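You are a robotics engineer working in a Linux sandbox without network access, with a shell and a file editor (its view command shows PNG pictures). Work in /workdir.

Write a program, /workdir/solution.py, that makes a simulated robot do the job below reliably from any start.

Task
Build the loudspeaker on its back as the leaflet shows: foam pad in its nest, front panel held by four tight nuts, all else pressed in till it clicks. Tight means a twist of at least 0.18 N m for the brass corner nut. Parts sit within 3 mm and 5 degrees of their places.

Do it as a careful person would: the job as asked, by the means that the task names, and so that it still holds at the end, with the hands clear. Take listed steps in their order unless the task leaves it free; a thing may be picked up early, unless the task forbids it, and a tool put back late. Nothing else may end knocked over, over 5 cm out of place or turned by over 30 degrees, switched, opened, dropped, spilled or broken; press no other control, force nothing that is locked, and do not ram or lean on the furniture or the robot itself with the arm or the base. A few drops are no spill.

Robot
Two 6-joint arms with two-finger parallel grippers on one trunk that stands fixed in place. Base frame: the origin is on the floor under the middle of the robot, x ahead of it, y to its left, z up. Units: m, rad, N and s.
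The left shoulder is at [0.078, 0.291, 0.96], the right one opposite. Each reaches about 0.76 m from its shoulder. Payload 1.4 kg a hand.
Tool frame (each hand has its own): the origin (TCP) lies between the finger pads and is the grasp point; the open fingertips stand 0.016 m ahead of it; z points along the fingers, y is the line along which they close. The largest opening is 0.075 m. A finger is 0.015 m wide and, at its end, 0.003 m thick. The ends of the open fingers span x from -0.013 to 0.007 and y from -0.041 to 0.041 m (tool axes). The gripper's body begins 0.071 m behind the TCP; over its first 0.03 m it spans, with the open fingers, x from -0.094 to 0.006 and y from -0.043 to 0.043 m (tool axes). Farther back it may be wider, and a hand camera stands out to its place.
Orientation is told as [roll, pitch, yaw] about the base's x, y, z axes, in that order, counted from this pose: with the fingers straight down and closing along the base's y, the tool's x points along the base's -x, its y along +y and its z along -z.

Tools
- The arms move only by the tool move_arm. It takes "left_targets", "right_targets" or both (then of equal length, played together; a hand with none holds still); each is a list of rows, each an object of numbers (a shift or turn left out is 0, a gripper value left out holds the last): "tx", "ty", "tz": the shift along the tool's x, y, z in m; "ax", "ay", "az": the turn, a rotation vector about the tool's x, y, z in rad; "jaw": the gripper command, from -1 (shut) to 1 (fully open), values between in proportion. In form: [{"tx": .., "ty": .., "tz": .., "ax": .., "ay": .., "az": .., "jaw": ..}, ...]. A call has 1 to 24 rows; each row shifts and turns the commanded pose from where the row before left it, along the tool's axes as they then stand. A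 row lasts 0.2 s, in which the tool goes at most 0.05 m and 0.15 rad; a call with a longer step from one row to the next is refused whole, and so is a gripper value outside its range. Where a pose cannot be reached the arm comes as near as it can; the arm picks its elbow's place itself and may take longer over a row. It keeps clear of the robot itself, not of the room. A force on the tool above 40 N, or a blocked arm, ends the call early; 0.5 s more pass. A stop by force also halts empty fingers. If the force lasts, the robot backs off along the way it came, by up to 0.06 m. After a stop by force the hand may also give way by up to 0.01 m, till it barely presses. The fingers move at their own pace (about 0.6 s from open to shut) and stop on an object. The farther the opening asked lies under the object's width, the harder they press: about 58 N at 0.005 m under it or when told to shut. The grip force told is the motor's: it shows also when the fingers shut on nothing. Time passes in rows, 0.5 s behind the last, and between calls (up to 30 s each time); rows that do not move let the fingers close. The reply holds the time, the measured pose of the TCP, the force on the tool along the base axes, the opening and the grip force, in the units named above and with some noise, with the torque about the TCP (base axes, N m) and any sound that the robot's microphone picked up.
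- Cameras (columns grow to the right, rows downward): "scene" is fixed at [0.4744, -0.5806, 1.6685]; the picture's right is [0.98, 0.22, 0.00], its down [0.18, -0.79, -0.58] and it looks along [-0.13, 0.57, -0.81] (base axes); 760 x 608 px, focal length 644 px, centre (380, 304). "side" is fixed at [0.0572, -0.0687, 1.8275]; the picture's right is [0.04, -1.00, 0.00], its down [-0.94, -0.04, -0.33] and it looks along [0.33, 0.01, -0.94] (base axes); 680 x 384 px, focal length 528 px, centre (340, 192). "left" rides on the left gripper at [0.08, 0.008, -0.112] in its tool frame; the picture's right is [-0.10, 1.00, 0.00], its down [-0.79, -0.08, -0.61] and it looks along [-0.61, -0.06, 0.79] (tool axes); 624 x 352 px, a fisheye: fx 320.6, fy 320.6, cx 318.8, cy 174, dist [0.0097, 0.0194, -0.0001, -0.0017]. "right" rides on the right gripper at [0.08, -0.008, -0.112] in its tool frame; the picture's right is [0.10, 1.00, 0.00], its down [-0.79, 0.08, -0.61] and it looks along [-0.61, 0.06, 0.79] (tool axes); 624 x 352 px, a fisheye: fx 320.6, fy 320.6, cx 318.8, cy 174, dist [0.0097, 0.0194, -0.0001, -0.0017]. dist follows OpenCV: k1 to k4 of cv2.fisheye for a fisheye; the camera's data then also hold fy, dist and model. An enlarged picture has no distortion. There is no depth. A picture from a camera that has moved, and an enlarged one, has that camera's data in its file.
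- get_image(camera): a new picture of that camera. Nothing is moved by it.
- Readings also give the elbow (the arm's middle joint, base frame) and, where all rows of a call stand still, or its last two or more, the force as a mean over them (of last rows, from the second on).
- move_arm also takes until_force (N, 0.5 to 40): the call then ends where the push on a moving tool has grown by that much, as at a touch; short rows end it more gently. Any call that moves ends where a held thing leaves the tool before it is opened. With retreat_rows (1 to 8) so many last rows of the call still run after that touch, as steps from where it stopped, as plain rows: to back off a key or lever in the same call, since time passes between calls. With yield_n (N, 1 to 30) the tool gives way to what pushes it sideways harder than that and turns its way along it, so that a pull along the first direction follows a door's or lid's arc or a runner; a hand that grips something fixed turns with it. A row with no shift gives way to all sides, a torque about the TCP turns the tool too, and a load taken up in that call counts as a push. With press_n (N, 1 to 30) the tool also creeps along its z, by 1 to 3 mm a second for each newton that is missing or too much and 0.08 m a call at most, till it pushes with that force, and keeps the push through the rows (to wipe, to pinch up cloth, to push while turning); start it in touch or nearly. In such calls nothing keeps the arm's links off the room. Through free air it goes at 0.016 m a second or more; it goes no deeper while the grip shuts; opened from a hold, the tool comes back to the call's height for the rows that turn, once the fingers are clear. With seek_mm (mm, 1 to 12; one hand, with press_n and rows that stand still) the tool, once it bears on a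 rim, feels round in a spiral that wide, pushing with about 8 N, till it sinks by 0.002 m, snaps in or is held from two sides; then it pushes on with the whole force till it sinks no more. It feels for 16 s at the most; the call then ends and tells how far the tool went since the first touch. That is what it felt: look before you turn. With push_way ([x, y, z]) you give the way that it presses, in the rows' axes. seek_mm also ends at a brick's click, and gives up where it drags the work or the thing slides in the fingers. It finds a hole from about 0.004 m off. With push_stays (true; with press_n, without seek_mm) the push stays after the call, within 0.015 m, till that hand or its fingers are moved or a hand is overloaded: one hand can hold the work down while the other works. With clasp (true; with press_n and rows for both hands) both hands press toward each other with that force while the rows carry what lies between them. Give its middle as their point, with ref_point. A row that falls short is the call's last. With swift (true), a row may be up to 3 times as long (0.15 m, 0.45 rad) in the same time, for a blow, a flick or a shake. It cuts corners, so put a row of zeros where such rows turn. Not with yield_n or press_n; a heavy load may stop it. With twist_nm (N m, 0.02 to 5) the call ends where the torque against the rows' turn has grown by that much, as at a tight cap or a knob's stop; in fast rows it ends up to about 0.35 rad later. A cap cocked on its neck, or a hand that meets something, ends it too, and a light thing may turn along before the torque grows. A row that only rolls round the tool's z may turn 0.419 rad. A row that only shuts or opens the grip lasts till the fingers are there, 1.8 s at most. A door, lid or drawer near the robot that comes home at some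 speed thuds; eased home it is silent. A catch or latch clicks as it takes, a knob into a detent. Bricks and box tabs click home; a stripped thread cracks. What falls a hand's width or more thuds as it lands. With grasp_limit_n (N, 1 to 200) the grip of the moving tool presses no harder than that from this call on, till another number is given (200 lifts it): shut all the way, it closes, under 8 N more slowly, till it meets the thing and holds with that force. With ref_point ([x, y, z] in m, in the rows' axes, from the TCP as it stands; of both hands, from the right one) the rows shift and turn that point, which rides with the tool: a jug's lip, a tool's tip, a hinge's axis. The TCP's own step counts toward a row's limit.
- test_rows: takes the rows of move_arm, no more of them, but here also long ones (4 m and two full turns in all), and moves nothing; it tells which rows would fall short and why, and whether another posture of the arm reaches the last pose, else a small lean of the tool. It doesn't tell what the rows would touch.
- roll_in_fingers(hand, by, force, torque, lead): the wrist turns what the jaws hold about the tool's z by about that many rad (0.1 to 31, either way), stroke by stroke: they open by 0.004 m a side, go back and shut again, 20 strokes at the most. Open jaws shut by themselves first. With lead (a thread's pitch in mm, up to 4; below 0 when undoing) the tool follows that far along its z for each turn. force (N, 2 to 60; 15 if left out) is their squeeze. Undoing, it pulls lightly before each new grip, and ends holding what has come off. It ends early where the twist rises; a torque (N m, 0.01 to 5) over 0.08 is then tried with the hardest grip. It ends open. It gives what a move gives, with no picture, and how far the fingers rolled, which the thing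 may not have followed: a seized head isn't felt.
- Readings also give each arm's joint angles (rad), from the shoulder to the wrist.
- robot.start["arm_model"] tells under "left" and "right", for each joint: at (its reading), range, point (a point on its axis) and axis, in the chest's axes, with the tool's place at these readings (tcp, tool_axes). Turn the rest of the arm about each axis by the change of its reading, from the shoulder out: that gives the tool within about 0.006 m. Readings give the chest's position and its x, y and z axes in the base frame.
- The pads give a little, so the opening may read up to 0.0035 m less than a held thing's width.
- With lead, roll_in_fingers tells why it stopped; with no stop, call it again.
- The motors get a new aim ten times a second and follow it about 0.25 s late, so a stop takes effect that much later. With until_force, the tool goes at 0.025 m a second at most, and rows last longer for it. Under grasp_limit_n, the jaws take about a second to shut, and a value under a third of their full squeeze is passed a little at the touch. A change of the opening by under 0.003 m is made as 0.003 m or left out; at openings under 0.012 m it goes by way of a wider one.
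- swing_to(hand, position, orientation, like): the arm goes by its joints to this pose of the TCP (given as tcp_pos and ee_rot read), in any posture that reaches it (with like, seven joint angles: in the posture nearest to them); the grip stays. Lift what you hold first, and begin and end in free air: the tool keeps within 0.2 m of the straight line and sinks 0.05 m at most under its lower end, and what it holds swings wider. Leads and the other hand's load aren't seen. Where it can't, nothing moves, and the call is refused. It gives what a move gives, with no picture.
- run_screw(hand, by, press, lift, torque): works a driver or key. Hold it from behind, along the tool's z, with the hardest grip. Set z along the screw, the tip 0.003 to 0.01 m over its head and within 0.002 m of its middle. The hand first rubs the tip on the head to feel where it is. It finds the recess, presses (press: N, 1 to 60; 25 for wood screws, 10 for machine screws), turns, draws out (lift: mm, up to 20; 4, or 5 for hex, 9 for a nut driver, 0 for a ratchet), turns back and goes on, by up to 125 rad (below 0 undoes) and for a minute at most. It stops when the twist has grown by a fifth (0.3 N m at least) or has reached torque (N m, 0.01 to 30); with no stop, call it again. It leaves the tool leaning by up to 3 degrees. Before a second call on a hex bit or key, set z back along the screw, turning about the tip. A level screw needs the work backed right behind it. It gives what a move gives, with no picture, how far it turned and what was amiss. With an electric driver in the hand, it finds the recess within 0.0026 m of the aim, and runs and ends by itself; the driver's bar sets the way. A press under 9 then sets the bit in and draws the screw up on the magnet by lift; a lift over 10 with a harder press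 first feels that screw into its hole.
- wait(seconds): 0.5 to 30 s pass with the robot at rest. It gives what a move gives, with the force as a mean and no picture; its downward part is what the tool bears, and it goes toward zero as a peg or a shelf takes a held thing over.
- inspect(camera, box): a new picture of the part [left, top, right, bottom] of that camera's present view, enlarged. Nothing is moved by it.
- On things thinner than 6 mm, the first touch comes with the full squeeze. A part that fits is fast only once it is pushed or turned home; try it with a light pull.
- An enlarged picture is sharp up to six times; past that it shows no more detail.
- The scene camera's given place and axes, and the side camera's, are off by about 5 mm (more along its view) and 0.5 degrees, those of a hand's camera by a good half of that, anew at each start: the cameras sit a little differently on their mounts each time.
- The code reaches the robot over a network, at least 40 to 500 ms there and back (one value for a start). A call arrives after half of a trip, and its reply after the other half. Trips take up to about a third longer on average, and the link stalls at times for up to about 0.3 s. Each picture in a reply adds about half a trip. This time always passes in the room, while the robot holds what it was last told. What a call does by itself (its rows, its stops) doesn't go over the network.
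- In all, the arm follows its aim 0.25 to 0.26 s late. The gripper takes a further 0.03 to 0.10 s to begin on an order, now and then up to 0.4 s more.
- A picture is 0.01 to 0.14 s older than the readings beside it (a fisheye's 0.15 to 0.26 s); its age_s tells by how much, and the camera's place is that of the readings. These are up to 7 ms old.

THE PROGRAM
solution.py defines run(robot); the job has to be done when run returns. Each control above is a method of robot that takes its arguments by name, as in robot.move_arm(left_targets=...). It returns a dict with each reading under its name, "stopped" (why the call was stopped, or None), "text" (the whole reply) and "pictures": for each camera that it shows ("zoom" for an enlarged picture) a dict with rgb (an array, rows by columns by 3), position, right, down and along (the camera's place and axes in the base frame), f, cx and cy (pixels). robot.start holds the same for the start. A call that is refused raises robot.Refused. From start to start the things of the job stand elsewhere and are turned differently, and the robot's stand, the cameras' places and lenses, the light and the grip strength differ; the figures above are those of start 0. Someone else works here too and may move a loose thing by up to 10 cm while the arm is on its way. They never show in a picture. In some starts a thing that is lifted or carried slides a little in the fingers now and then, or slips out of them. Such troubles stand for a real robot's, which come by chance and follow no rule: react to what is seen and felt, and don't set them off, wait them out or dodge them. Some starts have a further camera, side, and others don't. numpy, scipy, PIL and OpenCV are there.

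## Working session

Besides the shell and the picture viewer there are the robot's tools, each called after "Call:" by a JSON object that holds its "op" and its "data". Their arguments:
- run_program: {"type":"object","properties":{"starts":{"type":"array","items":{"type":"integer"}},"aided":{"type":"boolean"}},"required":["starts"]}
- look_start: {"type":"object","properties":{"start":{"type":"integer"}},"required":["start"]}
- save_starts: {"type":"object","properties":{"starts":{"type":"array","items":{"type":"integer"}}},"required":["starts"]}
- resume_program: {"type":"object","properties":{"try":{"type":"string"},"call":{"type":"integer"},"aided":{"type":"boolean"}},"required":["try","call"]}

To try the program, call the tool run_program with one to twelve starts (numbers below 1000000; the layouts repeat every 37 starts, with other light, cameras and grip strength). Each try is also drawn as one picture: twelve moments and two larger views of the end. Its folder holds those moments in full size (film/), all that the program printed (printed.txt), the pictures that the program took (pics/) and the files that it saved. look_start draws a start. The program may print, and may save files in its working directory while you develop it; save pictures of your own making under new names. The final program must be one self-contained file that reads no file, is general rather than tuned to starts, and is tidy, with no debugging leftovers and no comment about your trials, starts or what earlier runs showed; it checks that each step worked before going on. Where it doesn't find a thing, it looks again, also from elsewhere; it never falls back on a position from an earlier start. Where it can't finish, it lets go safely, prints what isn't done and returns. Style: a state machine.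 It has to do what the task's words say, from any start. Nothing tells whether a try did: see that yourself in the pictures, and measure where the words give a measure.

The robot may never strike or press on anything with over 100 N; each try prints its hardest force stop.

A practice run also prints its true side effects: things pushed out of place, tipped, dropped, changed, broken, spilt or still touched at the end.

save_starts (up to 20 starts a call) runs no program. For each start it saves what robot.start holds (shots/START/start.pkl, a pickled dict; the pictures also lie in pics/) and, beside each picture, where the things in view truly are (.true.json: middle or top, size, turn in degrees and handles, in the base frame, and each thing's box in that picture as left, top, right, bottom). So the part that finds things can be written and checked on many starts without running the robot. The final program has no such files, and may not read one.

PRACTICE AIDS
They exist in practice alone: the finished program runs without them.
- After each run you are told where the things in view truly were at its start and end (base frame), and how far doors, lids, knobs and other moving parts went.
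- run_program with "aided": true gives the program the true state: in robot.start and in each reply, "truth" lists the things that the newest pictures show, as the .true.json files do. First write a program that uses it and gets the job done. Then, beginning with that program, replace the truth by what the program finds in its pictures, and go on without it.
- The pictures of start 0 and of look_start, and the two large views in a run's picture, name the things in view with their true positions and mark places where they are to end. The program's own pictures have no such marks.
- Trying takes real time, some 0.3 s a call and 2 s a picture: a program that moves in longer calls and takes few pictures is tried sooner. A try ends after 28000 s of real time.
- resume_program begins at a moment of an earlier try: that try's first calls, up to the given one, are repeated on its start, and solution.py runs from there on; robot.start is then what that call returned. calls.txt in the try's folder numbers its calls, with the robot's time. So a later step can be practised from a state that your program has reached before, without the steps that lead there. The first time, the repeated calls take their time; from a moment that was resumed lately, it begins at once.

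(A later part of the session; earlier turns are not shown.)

```bash
cd /workdir; cat src/70_builder*
```

```text
# ---------------------------------------------------------------- the state machine

State = Enum("State", "SURVEY CHOOSE SLIDE SEARCH LOOK PLAN PICK SET_DOWN INSERT CHECK PRESS STANCE SCREW TIGHTEN "
                      "RECOVER FINISH DONE")
MAX_TROUBLES, MAX_STATES = 14, 200
PRESS_FORCES = (4, 9, 15, 21, 27, 32)
RUNNING_GRIP, SEATING_TWIST, TIGHT_TWIST = 14, 0.15, 0.42
BRINK = 0.125
FREE_THREAD, PITCH, NUT_STIFFNESS = 0.006, 0.001, 2.5


class Step:
    """A step of the leaflet, and how it has gone so far."""

    def __init__(self, name, seat):
        self.name, self.seat = name, shift(np.array(seat) * MM)
        self.troubles = self.states = self.slides = self.searches = self.presses = self.deliveries = 0
        self.strokes = self.false_stops = 0
        self.clicks, self.last_seen, self.stroke, self.unconfirmed = None, None, None, False


class Builder:
    """Each state is a method that does one thing, checks it and returns the next state."""

    def __init__(self, robot):
        self.bench, self.steps = Bench(robot), [Step(*step) for step in LEAFLET]
        self.thing = self.move = self.trouble = None
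        self.final = self.aside = self.surveyed = False
        self.state, self.rescues = None, 0

    @property
    def scene(self):
        return self.bench.scene

    @property
    def step(self):
        return self.steps[0]

    @property
    def seat(self):
        return self.scene.cabinet.T @ self.step.seat

    @property
    def height(self):
        """How far the part is above its seat."""
        return (self.thing.T - self.seat)[2, 3]

    @property
    def off_axis(self):
        return np.linalg.norm((self.thing.middle - self.seat[:3, 3])[:2])

    @property
    def clicked(self):
        return self.thing.kind.clicks and self.step.clicks is not None and self.bench.link.clicks > self.step.clicks

    def run(self, state=State.SURVEY):
        while state is not State.DONE:
            try:
                state = self.enter(state)
            except Exception as trouble:
                self.trouble, state = trouble, State.RECOVER
                self.step.troubles += 1

    def enter(self, state):
        if self.steps:
            self.step.states += 1
            if self.step.states > MAX_STATES or self.step.troubles > MAX_TROUBLES:
                state = State.FINISH
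        if state is not State.RECOVER:
            self.state = state
        return getattr(self, state.name.lower())()

    def survey(self):
        """Finds the board, learns where the hands truly are, and finds the parts."""
        self.bench.find_board()
        views = self.bench.calibrate()
        self.bench.take_stock(views + self.bench.tiles(), [step.name for step in self.steps])
        self.surveyed = True
        return State.CHOOSE

    def choose(self):
        """Takes up the leaflet's next step with the handiest part for it; first stands up a tube that could roll off."""
        if not self.steps:
            return State.FINISH
        for thing in self.scene.loose("tube"):
            if self.rescues < 3 and thing.T[2, 2] < 0.9 and (thing.middle - self.scene.board[:3, 3])[0] < -BRINK:
                self.rescues += 1
                return self.put_aside(thing)
        if self.step.slides < 3 and np.linalg.norm(self.slide_wanted()) > 0.03:
            blockers = in_the_way(self.scene, self.slide_wanted())
            if not blockers:
                return State.SLIDE
            if self.step.name in ("nut", "woofer"):
                self.step.slides += 1
                return self.put_aside(blockers[0])
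        things = self.scene.loose(self.step.name)
        if not things:
            return State.SEARCH
        self.thing = min(things, key=lambda thing: thing.failures + np.linalg.norm(thing.middle - self.seat[:3, 3]))
        self.aside = False
        return State.LOOK

    def put_aside(self, thing):
        self.thing, self.aside = thing, True
        return State.LOOK

    def slide_wanted(self):
        """The cabinet is drawn near for the fine work, and goes back while a finger still fits into the woofer's hole."""
        goal = self.scene.board[:3, 3] if self.step.name == "woofer" else berth(self.scene, self.bench.arms)
        along = self.scene.cabinet.T[:3, 0] * (self.step.name != "ring")
        return along * (along @ (goal - self.scene.cabinet.T[:3, 3]))

    def slide(self):
        """Sets the fingers astride the cabinet's near end and drags it along."""
        bench, scene, move, planned = self.bench, self.scene, self.slide_wanted(), self.scene.cabinet.T
        self.step.slides += 1
        arm, stand, slack = plan_slide(scene, bench.arms, move)
        bench.travel(arm, shift(0, 0, PICK_LIFT) @ stand.T, stand.opening)
        T = bench.sight_cabinet(arm, stand.T[:3, 3]) @ inv(planned) @ stand.T
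        arm.arrive(T)
        start, way, end, force = scene.cabinet.T, unit(move), slack + np.linalg.norm(move), 2.0
        for length in np.r_[np.arange(slack, end, 0.008), end, end]:
            force = arm.haul(shift(length * way) @ T, way, force)
            gone = way * max((arm.T - T)[:3, 3] @ way - slack, 0)
            scene.move_assembly(shift(gone) @ start)
        arm.relax()
        arm.glide(shift(gone) @ T, pace=0.3)
        arm.rise(PICK_LIFT)
        bench.sight_cabinet(arm, arm.T[:3, 3])
        return State.CHOOSE

    def search(self):
        """Looks what has gone where: round the place of the last trouble, and next time all over the table."""
        bench, step = self.bench, self.step
        step.searches += 1
        if step.last_seen is not None and step.searches % 3:
            views = bench.views_round(step.last_seen)
        else:
            views = [view for arm in bench.arms for view in bench.outlooks(arm)]
            step.troubles += 2
            if step.searches > 4:
                bench.mirages.clear()
        step.last_seen = None
        bench.take_stock(views + bench.tiles(), [step.name for step in self.steps])
        return State.CHOOSE

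    def look(self):
        """Finds how the part lies; of the capacitor also which end is the silver one."""
        bench, thing = self.bench, self.thing
        if thing.misses > 2 or not (bench.examine(thing) or bench.examine(thing, unit(Z + np.cross(Z, bench.arm.T[:3, 0])))):
            self.scene.things.remove(thing)
            bench.mirages.append((thing.kind, thing.middle))
            self.step.last_seen = thing.middle
            return State.SEARCH
        if thing.kind.name == "capacitor":
            near = thing.T[:3, 2] * np.sign(thing.T[:3, 2] @ (bench.arm.chain.base - thing.middle))
            for end in (near, -near):
                if thing.up < 0.5:
                    bench.examine(thing, unit(end + 0.5 * Z))
        on_stud = thing.kind.name == self.step.name == "nut" and self.off_axis < 0.004 and self.height < FREE_THREAD + 0.003
        return State.STANCE if on_stud and self.scene.panel.seated else State.PLAN

    def plan(self):
        """Plans the part's next move. If there is none, another part is tried, or a neighbour is put aside."""
        thing = self.thing
        self.step.deliveries, self.step.presses, self.step.clicks = 0, 0, None
        try:
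            self.move, self.final = plan_move(self.scene, self.bench.arms, thing, None if self.aside else self.seat)
        except NoWay as trouble:
            thing.failures += 1
            self.trouble, self.step.troubles = trouble, self.step.troubles + 1
            near = [other for other in self.scene.things if not other.seated and other.failures < thing.failures
                    and other is not self.scene.panel and np.linalg.norm(other.middle - thing.middle) < other.kind.reach + 0.07]
            if self.aside or not near or any(other.failures < thing.failures for other in self.scene.loose(self.step.name)):
                return State.CHOOSE
            return self.put_aside(min(near, key=lambda other: np.linalg.norm(other.middle - thing.middle)))
        return State.PICK

    def pick(self):
        """Looks once more from just above the part, grips it and lifts it."""
        bench, thing, move, planned = self.bench, self.thing, self.move, self.thing.T
        arm, kind = move.arm, thing.kind
        bench.travel(arm, shift(0, 0, PICK_LIFT) @ move.pick.T, move.pick.opening)
        self.step.unconfirmed = not bench.sight_resting(arm, thing) and not self.step.unconfirmed
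        T = bench.goal = thing.T @ inv(planned) @ move.pick.T
        change = gap(move.pick.T, T)
        if self.step.unconfirmed:
            return State.LOOK
        if np.linalg.norm(change[:3]) > 0.005 or np.linalg.norm(change[3:]) > 10 * DEG:
            return State.PLAN
        arm.glide(shift(0, 0, 0.012) @ T)
        arm.arrive(T)
        arm.trim(np.zeros(3), T[:3, 3], 0.0012, tries=3)
        arm.set_opening(0, grasp_limit_n=kind.grip)
        if not 0.55 * move.width < arm.opening < move.width + 0.007:
            thing.misses += 1
            raise Lost(f"the fingers missed the {kind.name}")
        thing.T = pinched(thing, move.G, arm.T)
        if not kind.soft:
            bench.sight_resting(arm, thing, tilt=0.02)
        arm.held, arm.H, arm.calibration.load = thing, inv(arm.T) @ thing.T, kind.weight
        arm.rise(PICK_LIFT)
        self.check_hold()
        return State.INSERT if self.final else State.SET_DOWN

    def check_hold(self):
        if self.move.arm.opening < 0.5 * self.move.width:
            raise Trouble(f"the {self.thing.kind.name} has slipped out of the fingers")

    def hand_for(self, T):
        """The hand's pose, as near as may be to the planned one, that puts the held part at T."""
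        kind, H, planned = self.thing.kind, self.move.arm.H, self.move.place.T
        if kind.turns:
            return min(T @ kind.spins() @ inv(H), key=lambda hand: np.linalg.norm(gap(hand, planned)[3:]))
        R = swing((planned @ H)[:3, 2], T[:3, 2]) @ planned[:3, :3]
        return pose(R, moved(T, kind.middle) - R @ moved(H, kind.middle))

    def let_go(self):
        arm = self.move.arm
        arm.calibration.load = 0.0
        arm.relax()
        self.thing.T, arm.held = arm.T @ arm.H, None
        arm.set_opening(self.move.place.opening, grasp_limit_n=200)
        arm.rise(0.03)

    def set_down(self):
        """Puts the part down, to take it anew or to have it out of the way."""
        arm, kind, place = self.move.arm, self.thing.kind, self.move.place.T @ inv(self.move.G)
        self.bench.travel(arm, shift(0, 0, 0.02) @ self.hand_for(place))
        self.check_hold()
        self.bench.sight_held(arm)
        arm.glide(shift(0, 0, 0.005) @ self.hand_for(place))
        arm.glide(shift(0, 0, -0.002) @ self.hand_for(place), pace=0.15, free=False)
        for _ in range(2):
            height = (moved(arm.T @ arm.H, kind.middle) - moved(place, kind.middle))[2]
            if height > 0.0015:
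                arm.lower(arm.H[:3, 3], height + 0.001)
        if height > 0.004:
            arm.barred.append(self.bench.goal)
        self.let_go()
        self.thing.T = shift(0, 0, (moved(place, kind.middle) - self.thing.middle)[2]) @ self.thing.T
        return State.CHOOSE if self.aside else State.LOOK

    def insert(self):
        """Lines the held part up with its seat by sight, works it in and presses it home."""
        bench, step, kind, arm = self.bench, self.step, self.thing.kind, self.move.arm
        step.deliveries += 1
        bench.travel(arm, self.hand_for(shift(0, 0, kind.entry + kind.hover) @ self.seat))
        self.check_hold()
        seat = self.sight_seat(arm)
        if kind.name == "nut":
            step.seat = bench.sight_stud(arm, step.seat)
        arm.glide(self.hand_for(shift(0, 0, kind.entry + 0.004) @ seat), pace=0.3)
        seat, step.clicks = self.sight_seat(arm), bench.link.clicks
        (self.thread_on if kind.name == "nut" else self.fit_in)(arm, seat)
        self.let_go()
        return State.STANCE if kind.name == "nut" else State.CHECK

    def fit_in(self, arm, seat):
        kind, tip = self.thing.kind, arm.H[:3, 3]
        arm.trim(tip, seat[:3, 3] + kind.entry * Z, 0.0005, self.hand_for(seat)[:3, :3] if kind.turns else None, (0.002, 0.006))
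        arm.lower(tip, moved(arm.T, tip)[2] - seat[2, 3] - max(kind.entry - 0.0045, -0.0005))
        self.work_in(seat, max(kind.entry - 0.0035, 0.0035 if kind.short else 0.002))
        arm.glide(self.hand_for(shift(0, 0, kind.short) @ seat), pace=0.15, free=False)
        self.work_in(seat, kind.short + 0.0025)
        if not kind.short:
            self.bear_on(arm, tip, PRESS_FORCES if kind.clicks else (3,))

    def thread_on(self, arm, seat):
        """Sets the held nut down on the stud's end, sees how far off it is, and sets it down anew till it drops on."""
        tip, entry = arm.H[:3, 3], self.thing.kind.entry
        q, move, sight = arm.q, seat[:3, 3] + entry * Z - moved(arm.T, tip), seat[:3, 3] - moved(arm.T, arm.eye)
        doubts = 0.0003 * np.array([unit(np.cross(Z, sight)), unit(sight * [1, 1, 0]) / unit(sight)[2]])
        unseen = 0
        for count in range(14):
            q = q + arm.fine_step(tip, move, None)[0]
            arm.touch_down(q, tip)
            off, seen = self.bench.sight_landing(arm, self.step.seat[:3, 3] + entry * Z)
            if np.linalg.norm((moved(arm.T, tip) - seat[:3, 3])[:2]) > 0.007:
                break
            if off[2] < (FREE_THREAD - entry) / 2:
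                return
            unseen = 0 if seen else unseen + 1
            if unseen > 1:
                self.step.deliveries += 2
                raise Trouble("the nut has turned in the fingers")
            wish = np.sqrt(max(count - 2, 0) / 2) * np.array([np.cos(2.4 * count), np.sin(2.4 * count)]) @ doubts
            move = (wish - off) * [1, 1, 0]
            move = unit(move) * (min(0.7 * np.linalg.norm(move), 0.002) if count else min(np.linalg.norm(move), 0.004))
        raise Trouble("the nut does not go on its stud")

    def sight_seat(self, arm):
        if arm.held:
            self.bench.sight_held(arm)
        return self.bench.sight_cabinet(arm, self.seat[:3, 3]) @ self.step.seat

    def work_in(self, seat, height):
        """Rubs the held part to and fro over its seat, in a widening spiral, till it has sunk to that height."""
        arm, kind, tip, drag = self.move.arm, self.thing.kind, self.move.arm.H[:3, 3], 0.2
        for count in range(24):
            here = moved(arm.T, tip)
            if here[2] - seat[2, 3] < height or self.clicked:
                return
            move = (seat[:3, 3] - here + turn(Z * 2.4 * count) @ X * 0.0005 * np.sqrt(count)) * [1, 1, 0]
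            move += 0.001 * unit(move)
            angle = gap(arm.T, self.hand_for(seat))[5] + 0.0004 / kind.reach * (count % 3 - 1) if kind.turns else None
            force = 2 + count % 4 // 3 * 2
            arm.rub(tip, move, angle, force, drag * force)
            drag = np.clip(drag + 50 * (here + move - moved(arm.T, tip)) @ unit(move), 0, 0.8)
        raise Trouble(f"the {kind.name} does not go in")

    def bear_on(self, arm, point, forces):
        """Pushes down harder and harder, till the part clicks or the hand slides off."""
        start = moved(arm.T, point)
        for force in forces:
            if self.clicked or np.linalg.norm(moved(arm.T, point) - start) > 0.007 + self.thing.kind.short + 0.0007 * force:
                break
            arm.push(point, force)
        arm.relax()

    def check(self):
        """A click tells that the part is home; without one, it is looked at."""
        bench, thing, kind = self.bench, self.thing, self.thing.kind
        if self.clicked:
            return self.done()
        arm, on_studs = bench.face(thing), thing is self.scene.panel
        seat = self.seat if on_studs else self.sight_seat(arm)
        if not bench.sight_resting(arm, thing, lift=0.003, tilt=0.03, perhaps=seat):
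            return State.LOOK
        aside, above = np.linalg.norm((thing.middle - moved(seat, kind.middle))[:2]), thing.T[2, 3] - seat[2, 3]
        turned = min(np.linalg.norm(gap(T, thing.T)[3:]) for T in seat @ kind.spins()) if kind.turns else tilt_of(thing.T)
        aside -= 0.003 * on_studs
        if not kind.clicks and aside < 0.0025 and above < 0.0025 and turned < 3.5 * DEG and tilt_of(thing.T) < 0.003 / kind.reach:
            return self.done()
        pressable = aside < 0.004 and above < kind.entry + 0.002 and turned < 15 * DEG
        return State.PRESS if pressable and self.step.presses < 3 else State.PLAN

    def press(self):
        """Presses the part home with the fingertips."""
        thing, kind, before = self.thing, self.thing.kind, self.thing.T
        self.step.presses += 1
        arm, T = plan_press(self.scene, self.bench.arms, thing)
        self.bench.travel(arm, shift(0, 0, 0.015) @ T, kind.press.opening)
        self.bench.sight_resting(arm, thing)
        T = shift((thing.T - before)[:3, 3]) @ T
        arm.arrive(shift(0, 0, 0.004) @ T)
        arm.trim(FINGERTIP, moved(T, FINGERTIP), 0.0008, above=(0.002, 0.004), tries=3)
        arm.glide(shift(0, 0, min(self.seat[2, 3] - thing.T[2, 3], 0)) @ T, pace=0.15, free=False)
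        self.bear_on(arm, FINGERTIP, PRESS_FORCES if kind.clicks else (3, 6))
        arm.rise(0.03)
        return State.CHECK

    def done(self):
        self.thing.T, self.thing.seated = self.seat, True
        self.steps.pop(0)
        return State.CHOOSE

    def put_nut(self, height):
        self.thing.T = shift(0, 0, height) @ self.seat

    def sight_nut(self, arm):
        """Where the nut's seat is as this arm sees it, and how high the nut stands above it if it can be made out."""
        nut, height, view = self.thing, self.height, arm.look("normal", at=self.thing.middle)
        seat = self.bench.sight_cabinet(arm, self.seat[:3, 3], view) @ self.step.seat
        self.put_nut(height)
        found = refine([view], nut.kind, shift(0, 0, height) @ seat, self.scene.parts(nut), 0.0005, 0.003)
        return seat[:3, 3], (found.T - seat)[2, 3] if found.score > SEEN else None

    def stance(self):
        """Plans the strokes on a nut, and tries one over it to see how the hand's place errs with its heading."""
        nut, step, sightings = self.thing, self.step, []
        self.put_nut(max(self.height, 0))
        stroke = plan_stroke(self.scene, self.bench.arms, nut, self.seat)
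        for heading in (stroke.last, stroke.middle, stroke.first):
            self.bench.travel(stroke.arm, on_nut(stroke, nut.T[:3, 3] + 0.01 * Z, heading), NUT_OPENING)
            sightings.append(self.sight_nut(stroke.arm))
        seats, heights = np.array([seat for seat, _ in sightings]), [height for _, height in sightings if height is not None]
        if heights:
            self.put_nut(np.median(heights))
        elif not step.strokes:
            raise Lost("the nut is not on its stud")
        step.stroke = stroke._replace(seat=self.seat[:3, 3], drift=seats - seats[-1])
        return State.SCREW if self.height < FREE_THREAD + 0.003 or step.strokes > 3 else State.PLAN

    def to_nut(self, heading):
        """Has the open fingers stand round the nut at a heading."""
        stroke = self.step.stroke
        T = on_nut(stroke, self.seat[:3, 3] + max(self.height, 0) * Z, heading)
        miss = gap(stroke.arm.T, T)
        if np.linalg.norm(miss[:3]) > 0.009 or np.linalg.norm(miss[3:]) > 0.2:
            self.bench.travel(stroke.arm, shift(0, 0, 0.008) @ T, NUT_OPENING)
            stroke.arm.arrive(T)

    def grip_nut(self, base, heading, grip):
        nut, arm = self.thing, self.step.stroke.arm
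        arm.trim(np.zeros(3), on_nut(self.step.stroke, base, heading)[:3, 3], 0.0012, tries=3)
        arm.set_opening(0.013, grasp_limit_n=grip)
        nut.misses = 0 if 0.017 < arm.opening < 0.026 else nut.misses + 1
        if nut.misses:
            raise (Trouble if nut.misses == 1 else Lost)("the fingers missed the nut")

    def off_nut(self, arm):
        arm.relax()
        arm.set_opening(NUT_OPENING)
        arm.rise(0.022)

    def screw(self):
        """Runs the nut down by one stroke with a light grip, and feels whether it bears on the panel."""
        step, stroke, arm, height = self.step, self.step.stroke, self.step.stroke.arm, self.height
        self.to_nut(stroke.first)
        base = self.sight_seat(arm)[:3, 3] + max(height, 0) * Z
        self.put_nut(height)
        if np.linalg.norm(self.seat[:3, 3] - stroke.seat) > 0.005:
            return State.STANCE
        self.grip_nut(base, stroke.first, RUNNING_GRIP)
        twist = SEATING_TWIST + 0.04 * step.false_stops
        try:
            arm.play(arm.sweep(nut_arc(stroke, base, stroke.first, stroke.last), push=2 if height > 0.004 else 0.5),
                     pace=2.5, swift=True, twist_nm=twist)
            bears = arm.torque[2] > twist or height < -0.0007
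        except OutOfReach:
            raise
        except Stopped:
            bears = True
        heading = heading_of(arm.T, stroke.middle)
        self.put_nut(height - (stroke.first - heading) / (2 * np.pi) * PITCH)
        step.strokes += 1
        if bears:
            self.off_nut(arm)
            return State.TIGHTEN
        back = arm.sweep(nut_arc(stroke, base, heading, stroke.first, hop=0.004))
        arm.play([arm.q + arm.lead(STILL)] + back, rest=2, pace=2.5, opening=NUT_OPENING, swift=True)
        return State.SCREW

    def tighten(self):
        """Turns the nut on in small steps with the full grip, till it stands the twist."""
        stroke, arm = self.step.stroke, self.step.stroke.arm
        heading, twist = min(stroke.first, stroke.middle + 50 * DEG), 0.0
        self.step.false_stops += 1
        self.to_nut(heading)
        seat, height = self.sight_nut(arm)
        self.put_nut(max(self.height if height is None else height, 0))
        if height is not None and height > 0.0035:
            return State.SCREW
        base = seat - drift_at(stroke, heading)
        self.grip_nut(base, heading, 200)
        grip = inv(on_nut(stroke, base, heading)) @ arm.T
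        while twist < TIGHT_TWIST and heading > stroke.last:
            step = np.clip((TIGHT_TWIST + 0.05 - twist) / NUT_STIFFNESS, 2 * DEG, 10 * DEG)
            arm.play(arm.sweep(on_nut(stroke, base, heading - step * np.array([0, 1])) @ grip)[1:], rest=2, pace=0.6)
            heading, twist = heading - step, arm.torque[2]
        holds = twist >= TIGHT_TWIST and arm.opening > 0.017
        self.off_nut(arm)
        return self.done() if holds else State.TIGHTEN if twist > SEATING_TWIST else State.SCREW

    def recover(self):
        """Backs the hand off after a trouble, and finds the state to go on from."""
        bench, arm, trouble, step = self.bench, self.bench.arm, self.trouble, self.step
        print(f"{step.name}: {trouble}")
        arm.read(bench.link("wait", seconds=1))
        if isinstance(trouble, OutOfReach):
            arm.barred.append(bench.goal)
        if arm.held and (self.clicked or arm.opening < 0.5 * self.move.width):
            arm.held.T = self.scene.dropped(arm.held.kind, arm.T @ arm.H)
            arm.held, arm.calibration.load = None, 0.0
        arm.relax()
        if not arm.held:
            arm.set_opening(arm.opening + 0.012, grasp_limit_n=200)
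        arm.rise(0.03)
        if not self.surveyed:
            step.troubles += 3
            return State.SURVEY
        if arm.held:
            if not self.final or step.deliveries > 2 or isinstance(trouble, OutOfReach):
                self.move, self.final = self.move._replace(place=self.move.pick), False
            return State.INSERT if self.final else State.SET_DOWN
        if self.thing not in self.scene.things or self.thing.seated:
            return State.CHOOSE
        if step.clicks is not None and self.off_axis < 0.005 and not isinstance(trouble, Lost):
            return State.STANCE if step.name == "nut" else State.CHECK
        if self.state in (State.LOOK, State.PICK, State.SET_DOWN) and isinstance(trouble, (Stopped, Lost)):
            step.last_seen = self.thing.middle
            return State.SEARCH
        return State.LOOK

    def finish(self):
        """Lets go of what is still held, takes the hands clear and tells what is not done."""
        for arm in self.bench.arms:
            with suppress(Exception):
                if arm.held:
                    self.move = self.move._replace(place=self.move.pick)
                    self.set_down()
            with suppress(Exception):
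                self.bench.park(arm)
        if self.steps:
            print(f"Not done: {', '.join(step.name for step in self.steps)} ({self.trouble})")
        else:
            print("The loudspeaker is built.")
        return State.DONE
```

```bash
cd /workdir; cat src/60_plan* src/50_scene*
```

```text
# ---------------------------------------------------------------- planning

SPARE_OPENINGS = (0.022, 0.011)
REGRASP_COST, PICK_LIFT = 4.0, 0.042
Stand = namedtuple("Stand", "T opening")
Move = namedtuple("Move", "cost arm G width pick place")
Stroke = namedtuple("Stroke", "arm seat lean bank first middle last drift", defaults=(0, 0, 0, np.zeros((3, 3))))


def awkwardness(arm, relief, poses, opening, lift, floor=0.0015):
    """What it costs to have the hand at each pose: infinite where it cannot be, or cannot come straight down."""
    cost = np.full(len(poses), np.inf)
    allowed = poses[:, 2, 2] < -0.45
    for T in arm.barred:
        allowed &= ((np.linalg.norm((poses - T)[:, :3, 3], axis=1) > 0.05)
                    | (np.linalg.norm((poses - T)[:, :3, :3], axis=(1, 2)) > 0.5))
    index = np.flatnonzero(allowed)
    if len(index):
        room = np.minimum(*(arm.calibration.rough_joints(shift(0, 0, up) @ poses[index])[1] for up in (0, lift)))
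        index, room = index[room > 0.04], room[room > 0.04]
    if len(index):
        clear, above = relief.clearance(poses[index], hand_points(opening))
        lean = np.arccos(np.minimum(-poses[index, 2, 2], 1))
        cost[index] = np.where((clear > 0.0018) & (above > floor),
                               (0.005 / np.maximum(clear, 1e-4)) ** 2 + 0.1 / room + (lean / 0.6) ** 2, np.inf)
    return cost


def stands(arm, relief, kind, grasps, T, lift):
    """For each grasp of a part at T: the least cost, with the hand's pose and opening at that cost."""
    poses = T @ kind.spins()[None] @ grasps.G[:, None]
    cost, opening = np.full(poses.shape[:2], np.inf), np.zeros(poses.shape[:2])
    skew = np.abs(poses[..., 2, 1])
    for width in np.unique(grasps.width):
        for extra, spare in enumerate(SPARE_OPENINGS):
            rows = (grasps.width == width)[:, None] & (skew < 0.4) & (cost > 1.5)
            wide = min(width + spare, MAX_OPENING)
            now = awkwardness(arm, relief, poses[rows], wide, lift) + 0.6 * extra + (skew[rows] / 0.3) ** 2
            opening[rows] = np.where(now < cost[rows], wide, opening[rows])
            cost[rows] = np.minimum(now, cost[rows])
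    best = np.arange(len(cost)), cost.argmin(1)
    return cost[best], poses[best], opening[best]


def route(arm, relief, goal, points):
    """Three legs of joint aims that lead to the goal: up, across and down, as low as is safe."""
    ends = arm.q, goal
    heights = [arm.calibration.true(q, STILL)[2, 3] for q in ends]
    for level in np.arange(min(heights), 1.14, 0.015):
        rises = [max(level - z, 0) for z in heights]
        tops = [arm.lifted(q, rise) for q, rise in zip(ends, rises)]
        line = np.linspace(*tops, 3 + int(np.abs(tops[1] - tops[0]).max() / 0.04))
        poses = np.array([arm.calibration.true(q, STILL) for q in line]) @ arm.grip_frame
        clear, above = relief.clearance(poses, points)
        far = np.linalg.norm(poses[-1, :3, 3] - poses[0, :3, 3]) + 0.1 * np.abs(tops[1] - tops[0]).max()
        if clear.min() > np.clip(0.25 * far, 0.004, 0.018) and above.min() > np.clip(0.6 * far, 0.004, 0.07):
            up, down = ([arm.lifted(q, rise * part) for part in (0, 0.25, 0.5, 0.75, 1)] if rise else []
                        for q, rise in zip(ends, rises))
            return up[1:], [tops[1]], down[-2::-1]
    raise Trouble("no free way for the hand")


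def viewpoint(scene, arms, point, far=1.0, facing=None):
    """An arm and a pose from which its camera shows a point well; with `facing`, from about that side."""
    R = leaning(*(grid(range(0, 360, 15), range(-10, 46, 9))[:, :2].T * DEG))
    poses = np.vstack([pose(R, point - R @ np.array(place) * far * MM)
                       for place in ((0, 0, 55), (15, 0, 80), (30, 0, 115), (30, 0, 160))])
    relief, blockers, options = scene.relief(), [scene.cabinet.part, scene.panel.part, scene.trunk], []
    for arm in arms:
        eyes = poses[:, :3, :3] @ arm.eye + poses[:, :3, 3]
        towards = unit(eyes - point)
        cost = (awkwardness(arm, relief, poses, MAX_OPENING, 0, 0.048) + 25 * np.linalg.norm(eyes - point, axis=1)
                + np.linalg.norm(arm.chain.base - point) + (-4 * towards[:, 2] if facing is None else -9 * towards @ facing))
        index = np.flatnonzero(np.isfinite(cost))
        index = index[relief.clearance(poses[index], hand_points(MAX_OPENING))[0] > 0.012]
        for i in index[np.argsort(cost[index])][:150]:
            hidden = 1 - clear_of(eyes[i], point + 0.018 * around(6), [], blockers).mean()
            options.append((cost[i] + 12 * hidden, arm, poses[i]))
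    if not options:
        raise NoWay("no place to look from")
    return min(options, key=lambda option: option[0])[1:]


def free_spots(scene, relief, arms, kind):
    """Level places with room to set a part down, a few handy ones for each arm and for both."""
    spots = moved(scene.board, grid(range(-130, 131, 10), range(-440, 451, 10)) * MM)
    spots[:, 2] = scene.ground(spots, scene.cabinet.kind)
    rings = np.vstack([r * around(12) for r in np.arange(0, 0.075, 0.008)])
    points = spots[:, None] + rings
    level = (np.abs(relief.height(points, 1) - spots[:, 2:]) < 0.002) & (points[..., 0] > scene.board[0, 3] - 0.155)
    free = np.where(level, 0.08, np.linalg.norm(rings, axis=1)).min(1)
    roomy = free > np.abs(kind.corners[:, :2]).max(0).min() + 0.008
    spots, free = spots[roomy], free[roomy]
    reach = np.array([np.linalg.norm((spots - arm.chain.base)[:, :2], axis=1) for arm in arms])
    chosen = []
    for worth in [free - 0.4 * np.abs(r - 0.33) for r in reach for _ in range(2)] + [0.5 * free - reach.max(0)] * 3:
        for other in chosen:
            worth = np.where(np.linalg.norm(spots - other, axis=1) < 0.04, -np.inf, worth)
        if len(worth) and np.isfinite(worth.max()):
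            chosen.append(spots[worth.argmax()])
    return chosen + [moved(scene.panel.T, np.array([40, 0, FACE - RIM]) * MM)] * (kind.name in ("crossover", "foam"))


def restings(scene, relief, kind, spots):
    """The poses in which a part has room to stand or lie on the spots."""
    yaws = spin(np.arange(8) * 45 * DEG)
    poses = list(yaws[:8 // kind.turns] if kind.turns else yaws[:1])
    if kind.lying:
        T = pose(turn(Y * kind.lying)) @ shift(-kind.middle)
        poses += list(yaws @ shift(-Z * moved(T, kind.corners)[:, 2].min()) @ T)
    placed = [(shift(spot) @ T, moved(T, kind.skin) + spot, spot[2]) for spot in spots for T in poses]
    return [T for T, skin, z in placed if relief.height(skin, 3).max() < z + 0.002 < scene.ground(skin, kind).min() + 0.004]


def plan_move(scene, arms, thing, seat):
    """The first move of the cheapest way to bring a part to its seat, and whether that move ends there.

    The part is set down in between if need be. Without a seat it is only put out of the way.
    """
    kind, relief, crowded = thing.kind, scene.relief(thing), scene.relief()

    def table(T, up=PICK_LIFT, relief=relief):
        return [stands(arm, relief, kind, kind.grasps, T, up) for arm in arms]

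    def best(a, b):
        options = []
        for arm, here, there in zip(arms, a, b):
            cost = here[0] + there[0] + kind.grasps.cost
            g = cost.argmin()
            options.append(Move(cost[g], arm, kind.grasps.G[g], kind.grasps.width[g],
                                Stand(here[1][g], here[2][g]), Stand(there[1][g], there[2][g])))
        return min(options, key=lambda move: move.cost)

    start, total, first, final = table(thing.T, relief=crowded), np.inf, None, True
    if seat is not None:
        goal = table(shift(0, 0, kind.short) @ seat, kind.entry - kind.short + kind.hover)
        first = best(start, goal)
        total = first.cost
    if total > 3 * REGRASP_COST:
        places = restings(scene, relief, kind, free_spots(scene, crowded if seat is None else relief, arms, kind))
        stops = [table(T) for T in places if T[2, 2] > 0.9]
        onward = [REGRASP_COST + (0 if seat is None else best(stop, goal).cost) for stop in stops]
        for attempt in range(3):
            for stop, rest in zip(stops, onward):
                move = best(start, stop)
                if move.cost + rest < total:
                    total, first, final = move.cost + rest, move, False
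            if total < (5 + 2 * attempt) * REGRASP_COST or attempt == 2:
                break
            between = stops + [table(T) for T in places if attempt and T[2, 2] < 0.9]
            onward = [min((best(stop, later).cost + rest + REGRASP_COST for later, rest in zip(stops, onward)), default=np.inf)
                      for stop in between]
            stops = between
    if not np.isfinite(total):
        raise NoWay(f"no way to take the {kind.name} to its place")
    return first, final


def pinched(thing, G, hand):
    """The pose that a part takes when the pads shut on it at the grasp G: square between them, and in their middle."""
    T, across = thing.T, hand[:3, 1]
    if thing.kind.turns:
        own = min((T @ thing.kind.spins() @ G), key=lambda grasp: np.linalg.norm(gap(grasp, hand)[3:]))
    else:
        own = T @ spin(np.arctan2(*(T[:3, :3].T @ across)[1::-1]) - np.pi / 2) @ G
    angle = wrap(heading_of(hand, 0) - heading_of(own, 0))
    return shift(own[:3, 3] + across * (across @ (hand - own)[:3, 3])) @ spin(angle) @ shift(-own[:3, 3]) @ T


def plan_press(scene, arms, thing):
    """An arm and the pose in which its fingertips stand on a part to press it home."""
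    kind = thing.kind
    heading, lean = grid(range(0, 360, 10), range(0, 51, 5))[:, :2].T * DEG
    R, points = leaning(heading, lean), moved(thing.T, kind.press.point) + kind.press.ahead * leaning(heading, np.pi / 2)[..., 2]
    poses, relief = pose(R, points - R @ FINGERTIP), scene.relief(thing)
    costs = [awkwardness(arm, relief, poses, kind.press.opening, 0.02) for arm in arms]
    arm, cost = min(zip(arms, costs), key=lambda option: option[1].min())
    if not np.isfinite(cost.min()):
        raise Trouble(f"no way to press the {kind.name}")
    return arm, poses[cost.argmin()]


def berth(scene, arms):
    """The place for the cabinet from which its far studs are in easy reach."""
    studs = moved(scene.board, np.c_[STUDS, np.zeros(4)] * MM)
    reach = np.min([np.linalg.norm((studs - arm.chain.base)[:, :2], axis=1) for arm in arms], 0).max()
    return moved(scene.board, -X * np.clip(reach - 0.515, 0, 0.08))


def in_the_way(scene, move):
    """The loose parts that the cabinet would run into on a move along its length."""
    swept = inv(shift(move / 2) @ scene.cabinet.T)
    half = np.array([0.112 + np.linalg.norm(move) / 2, 0.069])
    skins = {thing: moved(swept @ thing.T, thing.kind.skin) for thing in scene.things if not thing.seated}
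    return [thing for thing, skin in skins.items() if skin[:, 2].min() < 0.005 and (np.abs(skin[:, :2]) < half).all(1).any()]


def plan_slide(scene, arms, move):
    """An arm, its stand astride the cabinet's near end, and the gap that the fingers leave there on each side."""
    x, z, width = (-94.5, FACE - 10, 31) if scene.panel.seated else (-104.7, RIM - 12, 10.4)
    grasps, cabinet, options = pinches([(x, 0, z)], (90, -90), range(-30, 31, 5), width), scene.cabinet, []
    for arm in arms:
        cost, poses, openings = stands(arm, scene.relief(), cabinet.kind, grasps, cabinet.T, PICK_LIFT)
        cost += awkwardness(arm, scene.relief(*scene.assembly), shift(move) @ poses, openings.max(), PICK_LIFT) + grasps.cost
        options.append((cost.min(), arm, Stand(poses[cost.argmin()], openings[cost.argmin()])))
    cost, arm, stand = min(options, key=lambda option: option[0])
    if not np.isfinite(cost):
        raise NoWay("no way to slide the cabinet")
    return arm, stand, (stand.opening - width * MM) / 2


NUT_OPENING = 0.05


def drift_at(stroke, heading):
    """How much farther off the hand sees the nut at a heading than at the stroke's first."""
    return np.stack([np.interp(heading, (stroke.last, stroke.middle, stroke.first), axis) for axis in stroke.drift.T], -1)


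def on_nut(stroke, base, heading):
    """The hand's pose at a nut whose underside has its middle at `base`."""
    R = leaning(heading, stroke.lean, stroke.bank)
    pad = np.array([np.interp(stroke.lean, (0, 0.7), (0, 1.5)), 0, 11]) * MM
    tips = FINGERTIP - pad + np.outer((1, -1), Y) * 0.014
    return pose(R, base + drift_at(stroke, heading) + Z * (0.003 - (R[..., 2, :] @ tips.T).min()) - R @ pad)


def nut_arc(stroke, base, first, last, hop=0.0):
    """Poses of the hand round a nut, one for each row, rising by `hop` in between."""
    parts = np.linspace(0, 1, 2 + int(abs(last - first) / np.interp(stroke.lean, (0, 0.6), (14 * DEG, 10 * DEG))))
    return shift(np.outer(hop * np.sin(np.pi * parts), Z)) @ on_nut(stroke, base, first + (last - first) * parts)


def plan_stroke(scene, arms, nut, seat):
    """The arm, the slant of the hand and the range of headings that turn a nut farthest at one go."""
    relief, options = scene.relief(nut), []
    for arm in arms:
        towards = seat[:3, 3] - arm.chain.base
        headings = np.arctan2(towards[1], towards[0]) + np.arange(150, -151, -5) * DEG
        for lean, bank, _ in grid(range(0, 46, 5), (0, -10, 10)):
            stroke = Stroke(arm, seat[:3, 3], lean * DEG, bank * DEG)
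            poses = on_nut(stroke, seat[:3, 3], headings)
            fine = np.isfinite(awkwardness(arm, relief, poses, NUT_OPENING, 0.015, 0))
            fine &= arm.calibration.rough_joints(poses)[1] > 0.1
            bounds = np.flatnonzero(np.diff(np.r_[0, fine, 0])).reshape(-1, 2)
            for first, end in bounds:
                span = min(headings[first] - headings[end - 1], 210 * DEG)
                middle = (headings[first] + headings[end - 1]) / 2
                options.append((span * (1 - lean / 130 - abs(bank) / 30),
                                stroke._replace(first=middle + span / 2, middle=middle, last=middle - span / 2)))
    worth, stroke = max(options, key=lambda option: option[0], default=(0, None))
    if worth < 10 * DEG:
        raise Trouble("no way to turn the nut")
    return stroke


# ---------------------------------------------------------------- what stands where, and how to hold it

Grasps = namedtuple("Grasps", "G width cost")
Press = namedtuple("Press", "point opening ahead")
PAD_POINTS = [(-1, 6), (-1, 10), (2, 12), (-4, 12)]
FINGERTIP = np.array([6.5, 0, 16]) * MM


def pinches(points, headings, leans, width, cost=0.0, lowest=-np.inf):
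    """Tool poses that put a point of the pads on a point of the part; `lowest` bounds the fingertips from below."""
    rows = np.array([(*p, h, lean, *pad) for p in points for h in headings for lean in leans for pad in PAD_POINTS], float)
    R = leaning(*(rows[:, 3:5].T * DEG))
    p = rows[:, :3] - np.einsum("nij,nj->ni", R[..., [0, 2]], rows[:, 5:])
    keep = (p[:, 2:] + R[:, 2, [0, 2]] @ np.array([(-6.5, 6.5), (14, 16)])).min(1) >= lowest
    return Grasps(pose(R, p * MM)[keep], np.full(keep.sum(), width * MM), cost + 0.06 * (rows[keep, 6] - 6))


def joined(*grasps):
    return Grasps(*(np.concatenate(column) for column in zip(*grasps)))


class Kind:
    """A sort of part. Lengths go in as mm.

    turns: it looks the same after 1/turns of a turn about its axis (0: after any turn)
    entry: how far above its seat it first meets it;  short: how far above its seat it is let go
    hover: from how much higher than its entry it is lined up
    lying: the tilt of its axis when it lies on its side
    press: a point of its top, and with what opening and how far ahead of that point the fingertips press it home
    """

    def __init__(self, name, shape, turns, grasps=None, entry=0.0, short=0.0, lying=0.0, weight=0.0, grip=200.0,
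                 clicks=True, press=None, hover=12):
        self.name, self.shape, self.turns, self.grasps = name, shape, turns, grasps
        self.entry, self.short, self.hover, self.lying = entry * MM, short * MM, hover * MM, lying * DEG
        self.weight, self.grip, self.clicks, self.soft = weight, grip, clicks, grip < 10
        self.press = press and Press(*(np.array(value) * MM for value in press))
        self.corners = shape.corners()
        self.middle = np.array([0, 0, self.corners[:, 2].max() / 2])
        self.overturn = pose(turn(X * np.pi), 2 * self.middle)
        self.reach = np.linalg.norm(self.corners[:, :2], axis=1).max()
        self.size = np.linalg.norm(self.corners - self.middle, axis=1).max()
        self.zoom = "close" if self.size < 0.04 else "normal" if self.size < 0.1 else "wide"
        self.skin = np.vstack([self.corners] + [grid(*np.linspace(a[:2], b[:2], 9).T, a[2:])
                                                for solid, a, b, _ in shape.solids if solid == "box"])

    def spins(self):
        count = self.turns or 24
        return spin(np.arange(count) * 2 * np.pi / count)


def make_kinds():
    leans, any_lean = range(-35, 56, 5), range(-135, 136, 5)

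    def on_axis(heights, width, leans=leans, **options):
        return pinches([(0, 0, z) for z in heights], (0,), leans, width, **options)

    def by_ends(length):
        grasps = on_axis((0,), length, (0,), cost=3.0)
        return [grasps._replace(G=pose(turn(X * angle * DEG), Z * length / 2 * MM) @ grasps.G) for angle in (90, -90)]

    web = np.degrees(np.arctan2(44, 73))
    panel = joined(
        pinches([(30, 0, 5)], (90, -90), leans, 46.5, lowest=-7),
        pinches([(-36, 56.5, 5), (-36, -56.5, 5)], (0, 180), leans, 27, 0.8, lowest=-7),
        pinches([(-94.5, 0, 5)], (90, -90), leans, 31, 3.0, lowest=-7),
        *(pinches([(13.6, 29.9 * j, 5)], (web * j + 90, web * j - 90), leans, 30, 0.4, lowest=-7) for j in (1, -1)))
    crossover = pinches([(0, 16, 21)], range(0, 360, 10), leans, 28, lowest=11)
    foam = pinches([(x, 0, 17) for x in (-12, 0, 12)], (0, 180), leans, 50, lowest=8)
    capacitor = joined(on_axis((10, 16, 21, 26), 16, any_lean), *by_ends(32))
    tube = joined(on_axis((10, 16), 24, any_lean), on_axis((34,), 30, any_lean), *by_ends(39))
    ring = pinches([(0, 46.5 * j, z) for j in (1, -1) for z in (6.5, 8)], (0,), leans, 9, lowest=2)
    return {kind.name: kind for kind in (
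        Kind("cabinet", cabinet_shape(), 1),
        Kind("crossover", crossover_shape(), 1, crossover, entry=6, weight=0.8, press=((0, 9, 28), 0, 0)),
        Kind("capacitor", capacitor_shape(), 0, capacitor, entry=6.3, lying=90, press=((0, 0, 32), 0, 0)),
        Kind("foam", foam_shape(), 2, foam, entry=7, grip=6, clicks=False, press=((0, 0, 26), 25, 0)),
        Kind("panel", panel_shape(), 1, panel, entry=STUD_TOP - RIM, weight=2.5, clicks=False, press=((25, 0, 9), 40, 0)),
        Kind("nut", nut_shape(), 0, on_axis((7, 9), 22.5, lowest=2), entry=STUD_TOP - FACE, short=6, weight=0.3, grip=30,
             clicks=False, hover=30),
        Kind("tube", tube_shape(), 0, tube, entry=30, short=12, lying=84.3, grip=30, press=((0, 0, 39), 21.5, 0)),
        Kind("tweeter", tweeter_shape(), 0, on_axis((21, 23), 44, lowest=17), entry=15, weight=1.0,
             press=((0, 0, 25), 32, 0)),
        Kind("woofer", woofer_shape(), 0, on_axis((51, 54), 22, lowest=45.5), entry=41.3, weight=4.5,
             press=((0, 0, 65), 0, 0)),
        Kind("ring", ring_shape(), 0, ring, entry=2, short=1, press=((0, 0, 9), 75, 21)))}


# The leaflet's steps in their order: a kind of part and its seat in the cabinet (mm).
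LEAFLET = ([("crossover", (52, 0, FLOOR)), ("capacitor", (52, -19, 13.7)), ("foam", (-45, 0, FLOOR)), ("panel", (0, 0, RIM))]
           + [("nut", (*STUDS[i], FACE)) for i in (2, 0, 3, 1)] + [("tube", (37, y, 63)) for y in (-44, 44)]
           + [("tweeter", (70, 0, 78)), ("woofer", (-36, 0, 51.7)), ("ring", (-36, 0, 97.5))])


class Thing:
    """A part on the table. `seated`: it has gone into the cabinet; `up`: the evidence that its top end is truly its top."""

    def __init__(self, kind, T, seated=False):
        self.kind, self.T, self.seated, self.up = kind, T, seated, 0.0
        self.failures = self.misses = 0

    @property
    def part(self):
        return self.kind.shape, self.T

    @property
    def middle(self):
        return moved(self.T, self.kind.middle)

    def update(self, T):
        """Takes a new pose; of those that look the same, the one nearest to the old."""
        if self.kind.name == "capacitor" and T[:3, 2] @ self.T[:3, 2] < 0:
            T = T @ self.kind.overturn
        if self.kind.turns:
            self.T = max(T @ self.kind.spins(), key=lambda same: same[:3, 0] @ self.T[:3, 0])
        else:
            self.T = pose(swing(self.T[:3, 2], T[:3, 2]) @ self.T[:3, :3], T[:3, 3])

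    def flip(self):
        self.T, self.up = self.T @ self.kind.overturn, -self.up


class Relief:
    """The heights of everything on the table, to tell how clear of it a hand is."""
    ORIGIN, SIZE, MARGINS, UNIT = np.array([0, -0.7]), (850, 1400), (0, 2, 4, 7, 12, 18), 1e-4

    def __init__(self, board, parts):
        self.ground = np.full(self.SIZE, (board[2, 3] - BOARD_THICKNESS * MM) / self.UNIT, np.int16)
        self.stamp(self.ground, Shape().box((*BOARD_HALF, -10), (-BOARD_HALF[0], -BOARD_HALF[1], 0)), board)
        self.layers = [np.zeros(self.SIZE, np.int16)]
        for shape, T in parts:
            self.stamp(self.layers[0], shape, T)
        for inner, outer in zip(self.MARGINS, self.MARGINS[1:]):
            disc = cv2.getStructuringElement(cv2.MORPH_ELLIPSE, (2 * (outer - inner) + 1,) * 2)
            self.layers.append(cv2.dilate(self.layers[-1], disc))

    def cells(self, points):
        return np.clip(((points[..., :2] - self.ORIGIN) / MM + 0.5).astype(int), 0, np.array(self.SIZE) - 1)

    def stamp(self, heights, shape, T):
        for corners, holes in shape.hulls():
            corners = moved(T, corners)
            cells = self.cells(corners)
            low, high = cells.min(0), cells.max(0) + 1
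            mask = np.zeros(high - low, np.uint8)
            cv2.fillConvexPoly(mask, cv2.convexHull((cells - low)[:, ::-1].astype(np.int32)), 1)
            for x, y, r in holes if abs(T[2, 2]) > 0.99 else ():
                centre = self.cells(moved(T, [x, y, 0])) - low
                cv2.circle(mask, (int(centre[1]), int(centre[0])), int(r / MM), 0, -1)
            patch = heights[low[0]:high[0], low[1]:high[1]]
            patch[mask > 0] = np.maximum(patch[mask > 0], corners[:, 2].max() / self.UNIT)

    def height(self, points, layer=0):
        i, j = np.moveaxis(self.cells(np.asarray(points)), -1, 0)
        return np.maximum(self.ground[i, j], self.layers[layer][i, j]) * self.UNIT

    def clearance(self, poses, points):
        """For each pose: how far the points stay from the things, and how far above the table or board."""
        result = np.zeros((2, len(poses)))
        for first in range(0, len(poses), 200):
            some = poses[first:first + 200]
            world = points @ np.swapaxes(some[:, :3, :3], 1, 2) + some[:, None, :3, 3]
            index, z = self.cells(world) @ (self.SIZE[1], 1), world[..., 2]
            clear = np.max([np.minimum(z - layer.take(index) * self.UNIT, (margin + 0.5) * MM)
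                            for margin, layer in zip(self.MARGINS, self.layers)], 0)
            result[:, first:first + 200] = clear.min(1), (z - self.ground.take(index) * self.UNIT).min(1)
        return result


class Scene:
    def __init__(self, kinds, board):
        self.kinds, self.board, self.board_shape = kinds, board, board_shape()
        self.cabinet = Thing(kinds["cabinet"], board, seated=True)
        self.panel = Thing(kinds["panel"], board @ shift(np.array(PANEL_REST) * MM))
        self.things = [self.cabinet, self.panel]
        self.trunk, self.leaflet = (trunk_shape(), np.eye(4)), (leaflet_shape(), board)

    def loose(self, name):
        return [thing for thing in self.things if thing.kind.name == name and not thing.seated]

    def add(self, kind, T):
        thing = self.panel if kind is self.panel.kind else Thing(kind, T)
        thing.T = T
        self.things.append(thing)

    def under(self, point, kind):
        """The place on the ground under a point."""
        return np.r_[point[:2], self.ground(point, kind)]

    @property
    def assembly(self):
        return [thing for thing in self.things if thing.seated]

    def move_assembly(self, T):
        """Sets the cabinet, with all that is in it, level on the board at about T."""
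        move = shift(T[0, 3], T[1, 3], self.board[2, 3]) @ spin(yaw_of(T)) @ np.linalg.inv(self.cabinet.T)
        for thing in self.assembly:
            thing.T = move @ thing.T

    def parts(self, *without):
        return [thing.part for thing in self.things if thing not in without] + [(self.board_shape, self.board)]

    def relief(self, *without):
        return Relief(self.board, self.parts(*without) + [self.trunk, self.leaflet])

    def ground(self, points, kind=None):
        """The height of the surface that a part would rest on at each point."""
        surfaces = [(self.board, BOARD_HALF, 0)]
        if kind is self.panel.kind:
            surfaces += [(self.board, BOARD_HALF, PANEL_REST[2]), (self.cabinet.T, (110, 70), RIM)]
        elif kind is not self.cabinet.kind:
            surfaces += [(self.cabinet.T, (110, 70), FLOOR), (self.panel.T, (110, 70), FACE - RIM)]
        height = np.full(np.shape(points)[:-1], self.board[2, 3] - BOARD_THICKNESS * MM)
        for T, half, top in surfaces:
            over = (np.abs(moved(inv(T), points)[..., :2]) < np.array(half) * MM).all(-1)
            height = np.where(over, np.maximum(height, T[2, 3] + top * MM), height)
        return height

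    def dropped(self, kind, T, tilted=False):
        """The part lowered till it rests on the ground under its middle or, if tilted, under any corner."""
        corners = moved(T, kind.corners)
        return shift(0, 0, (self.ground(corners if tilted else moved(T, kind.middle), kind) - corners[:, 2]).max()) @ T
```

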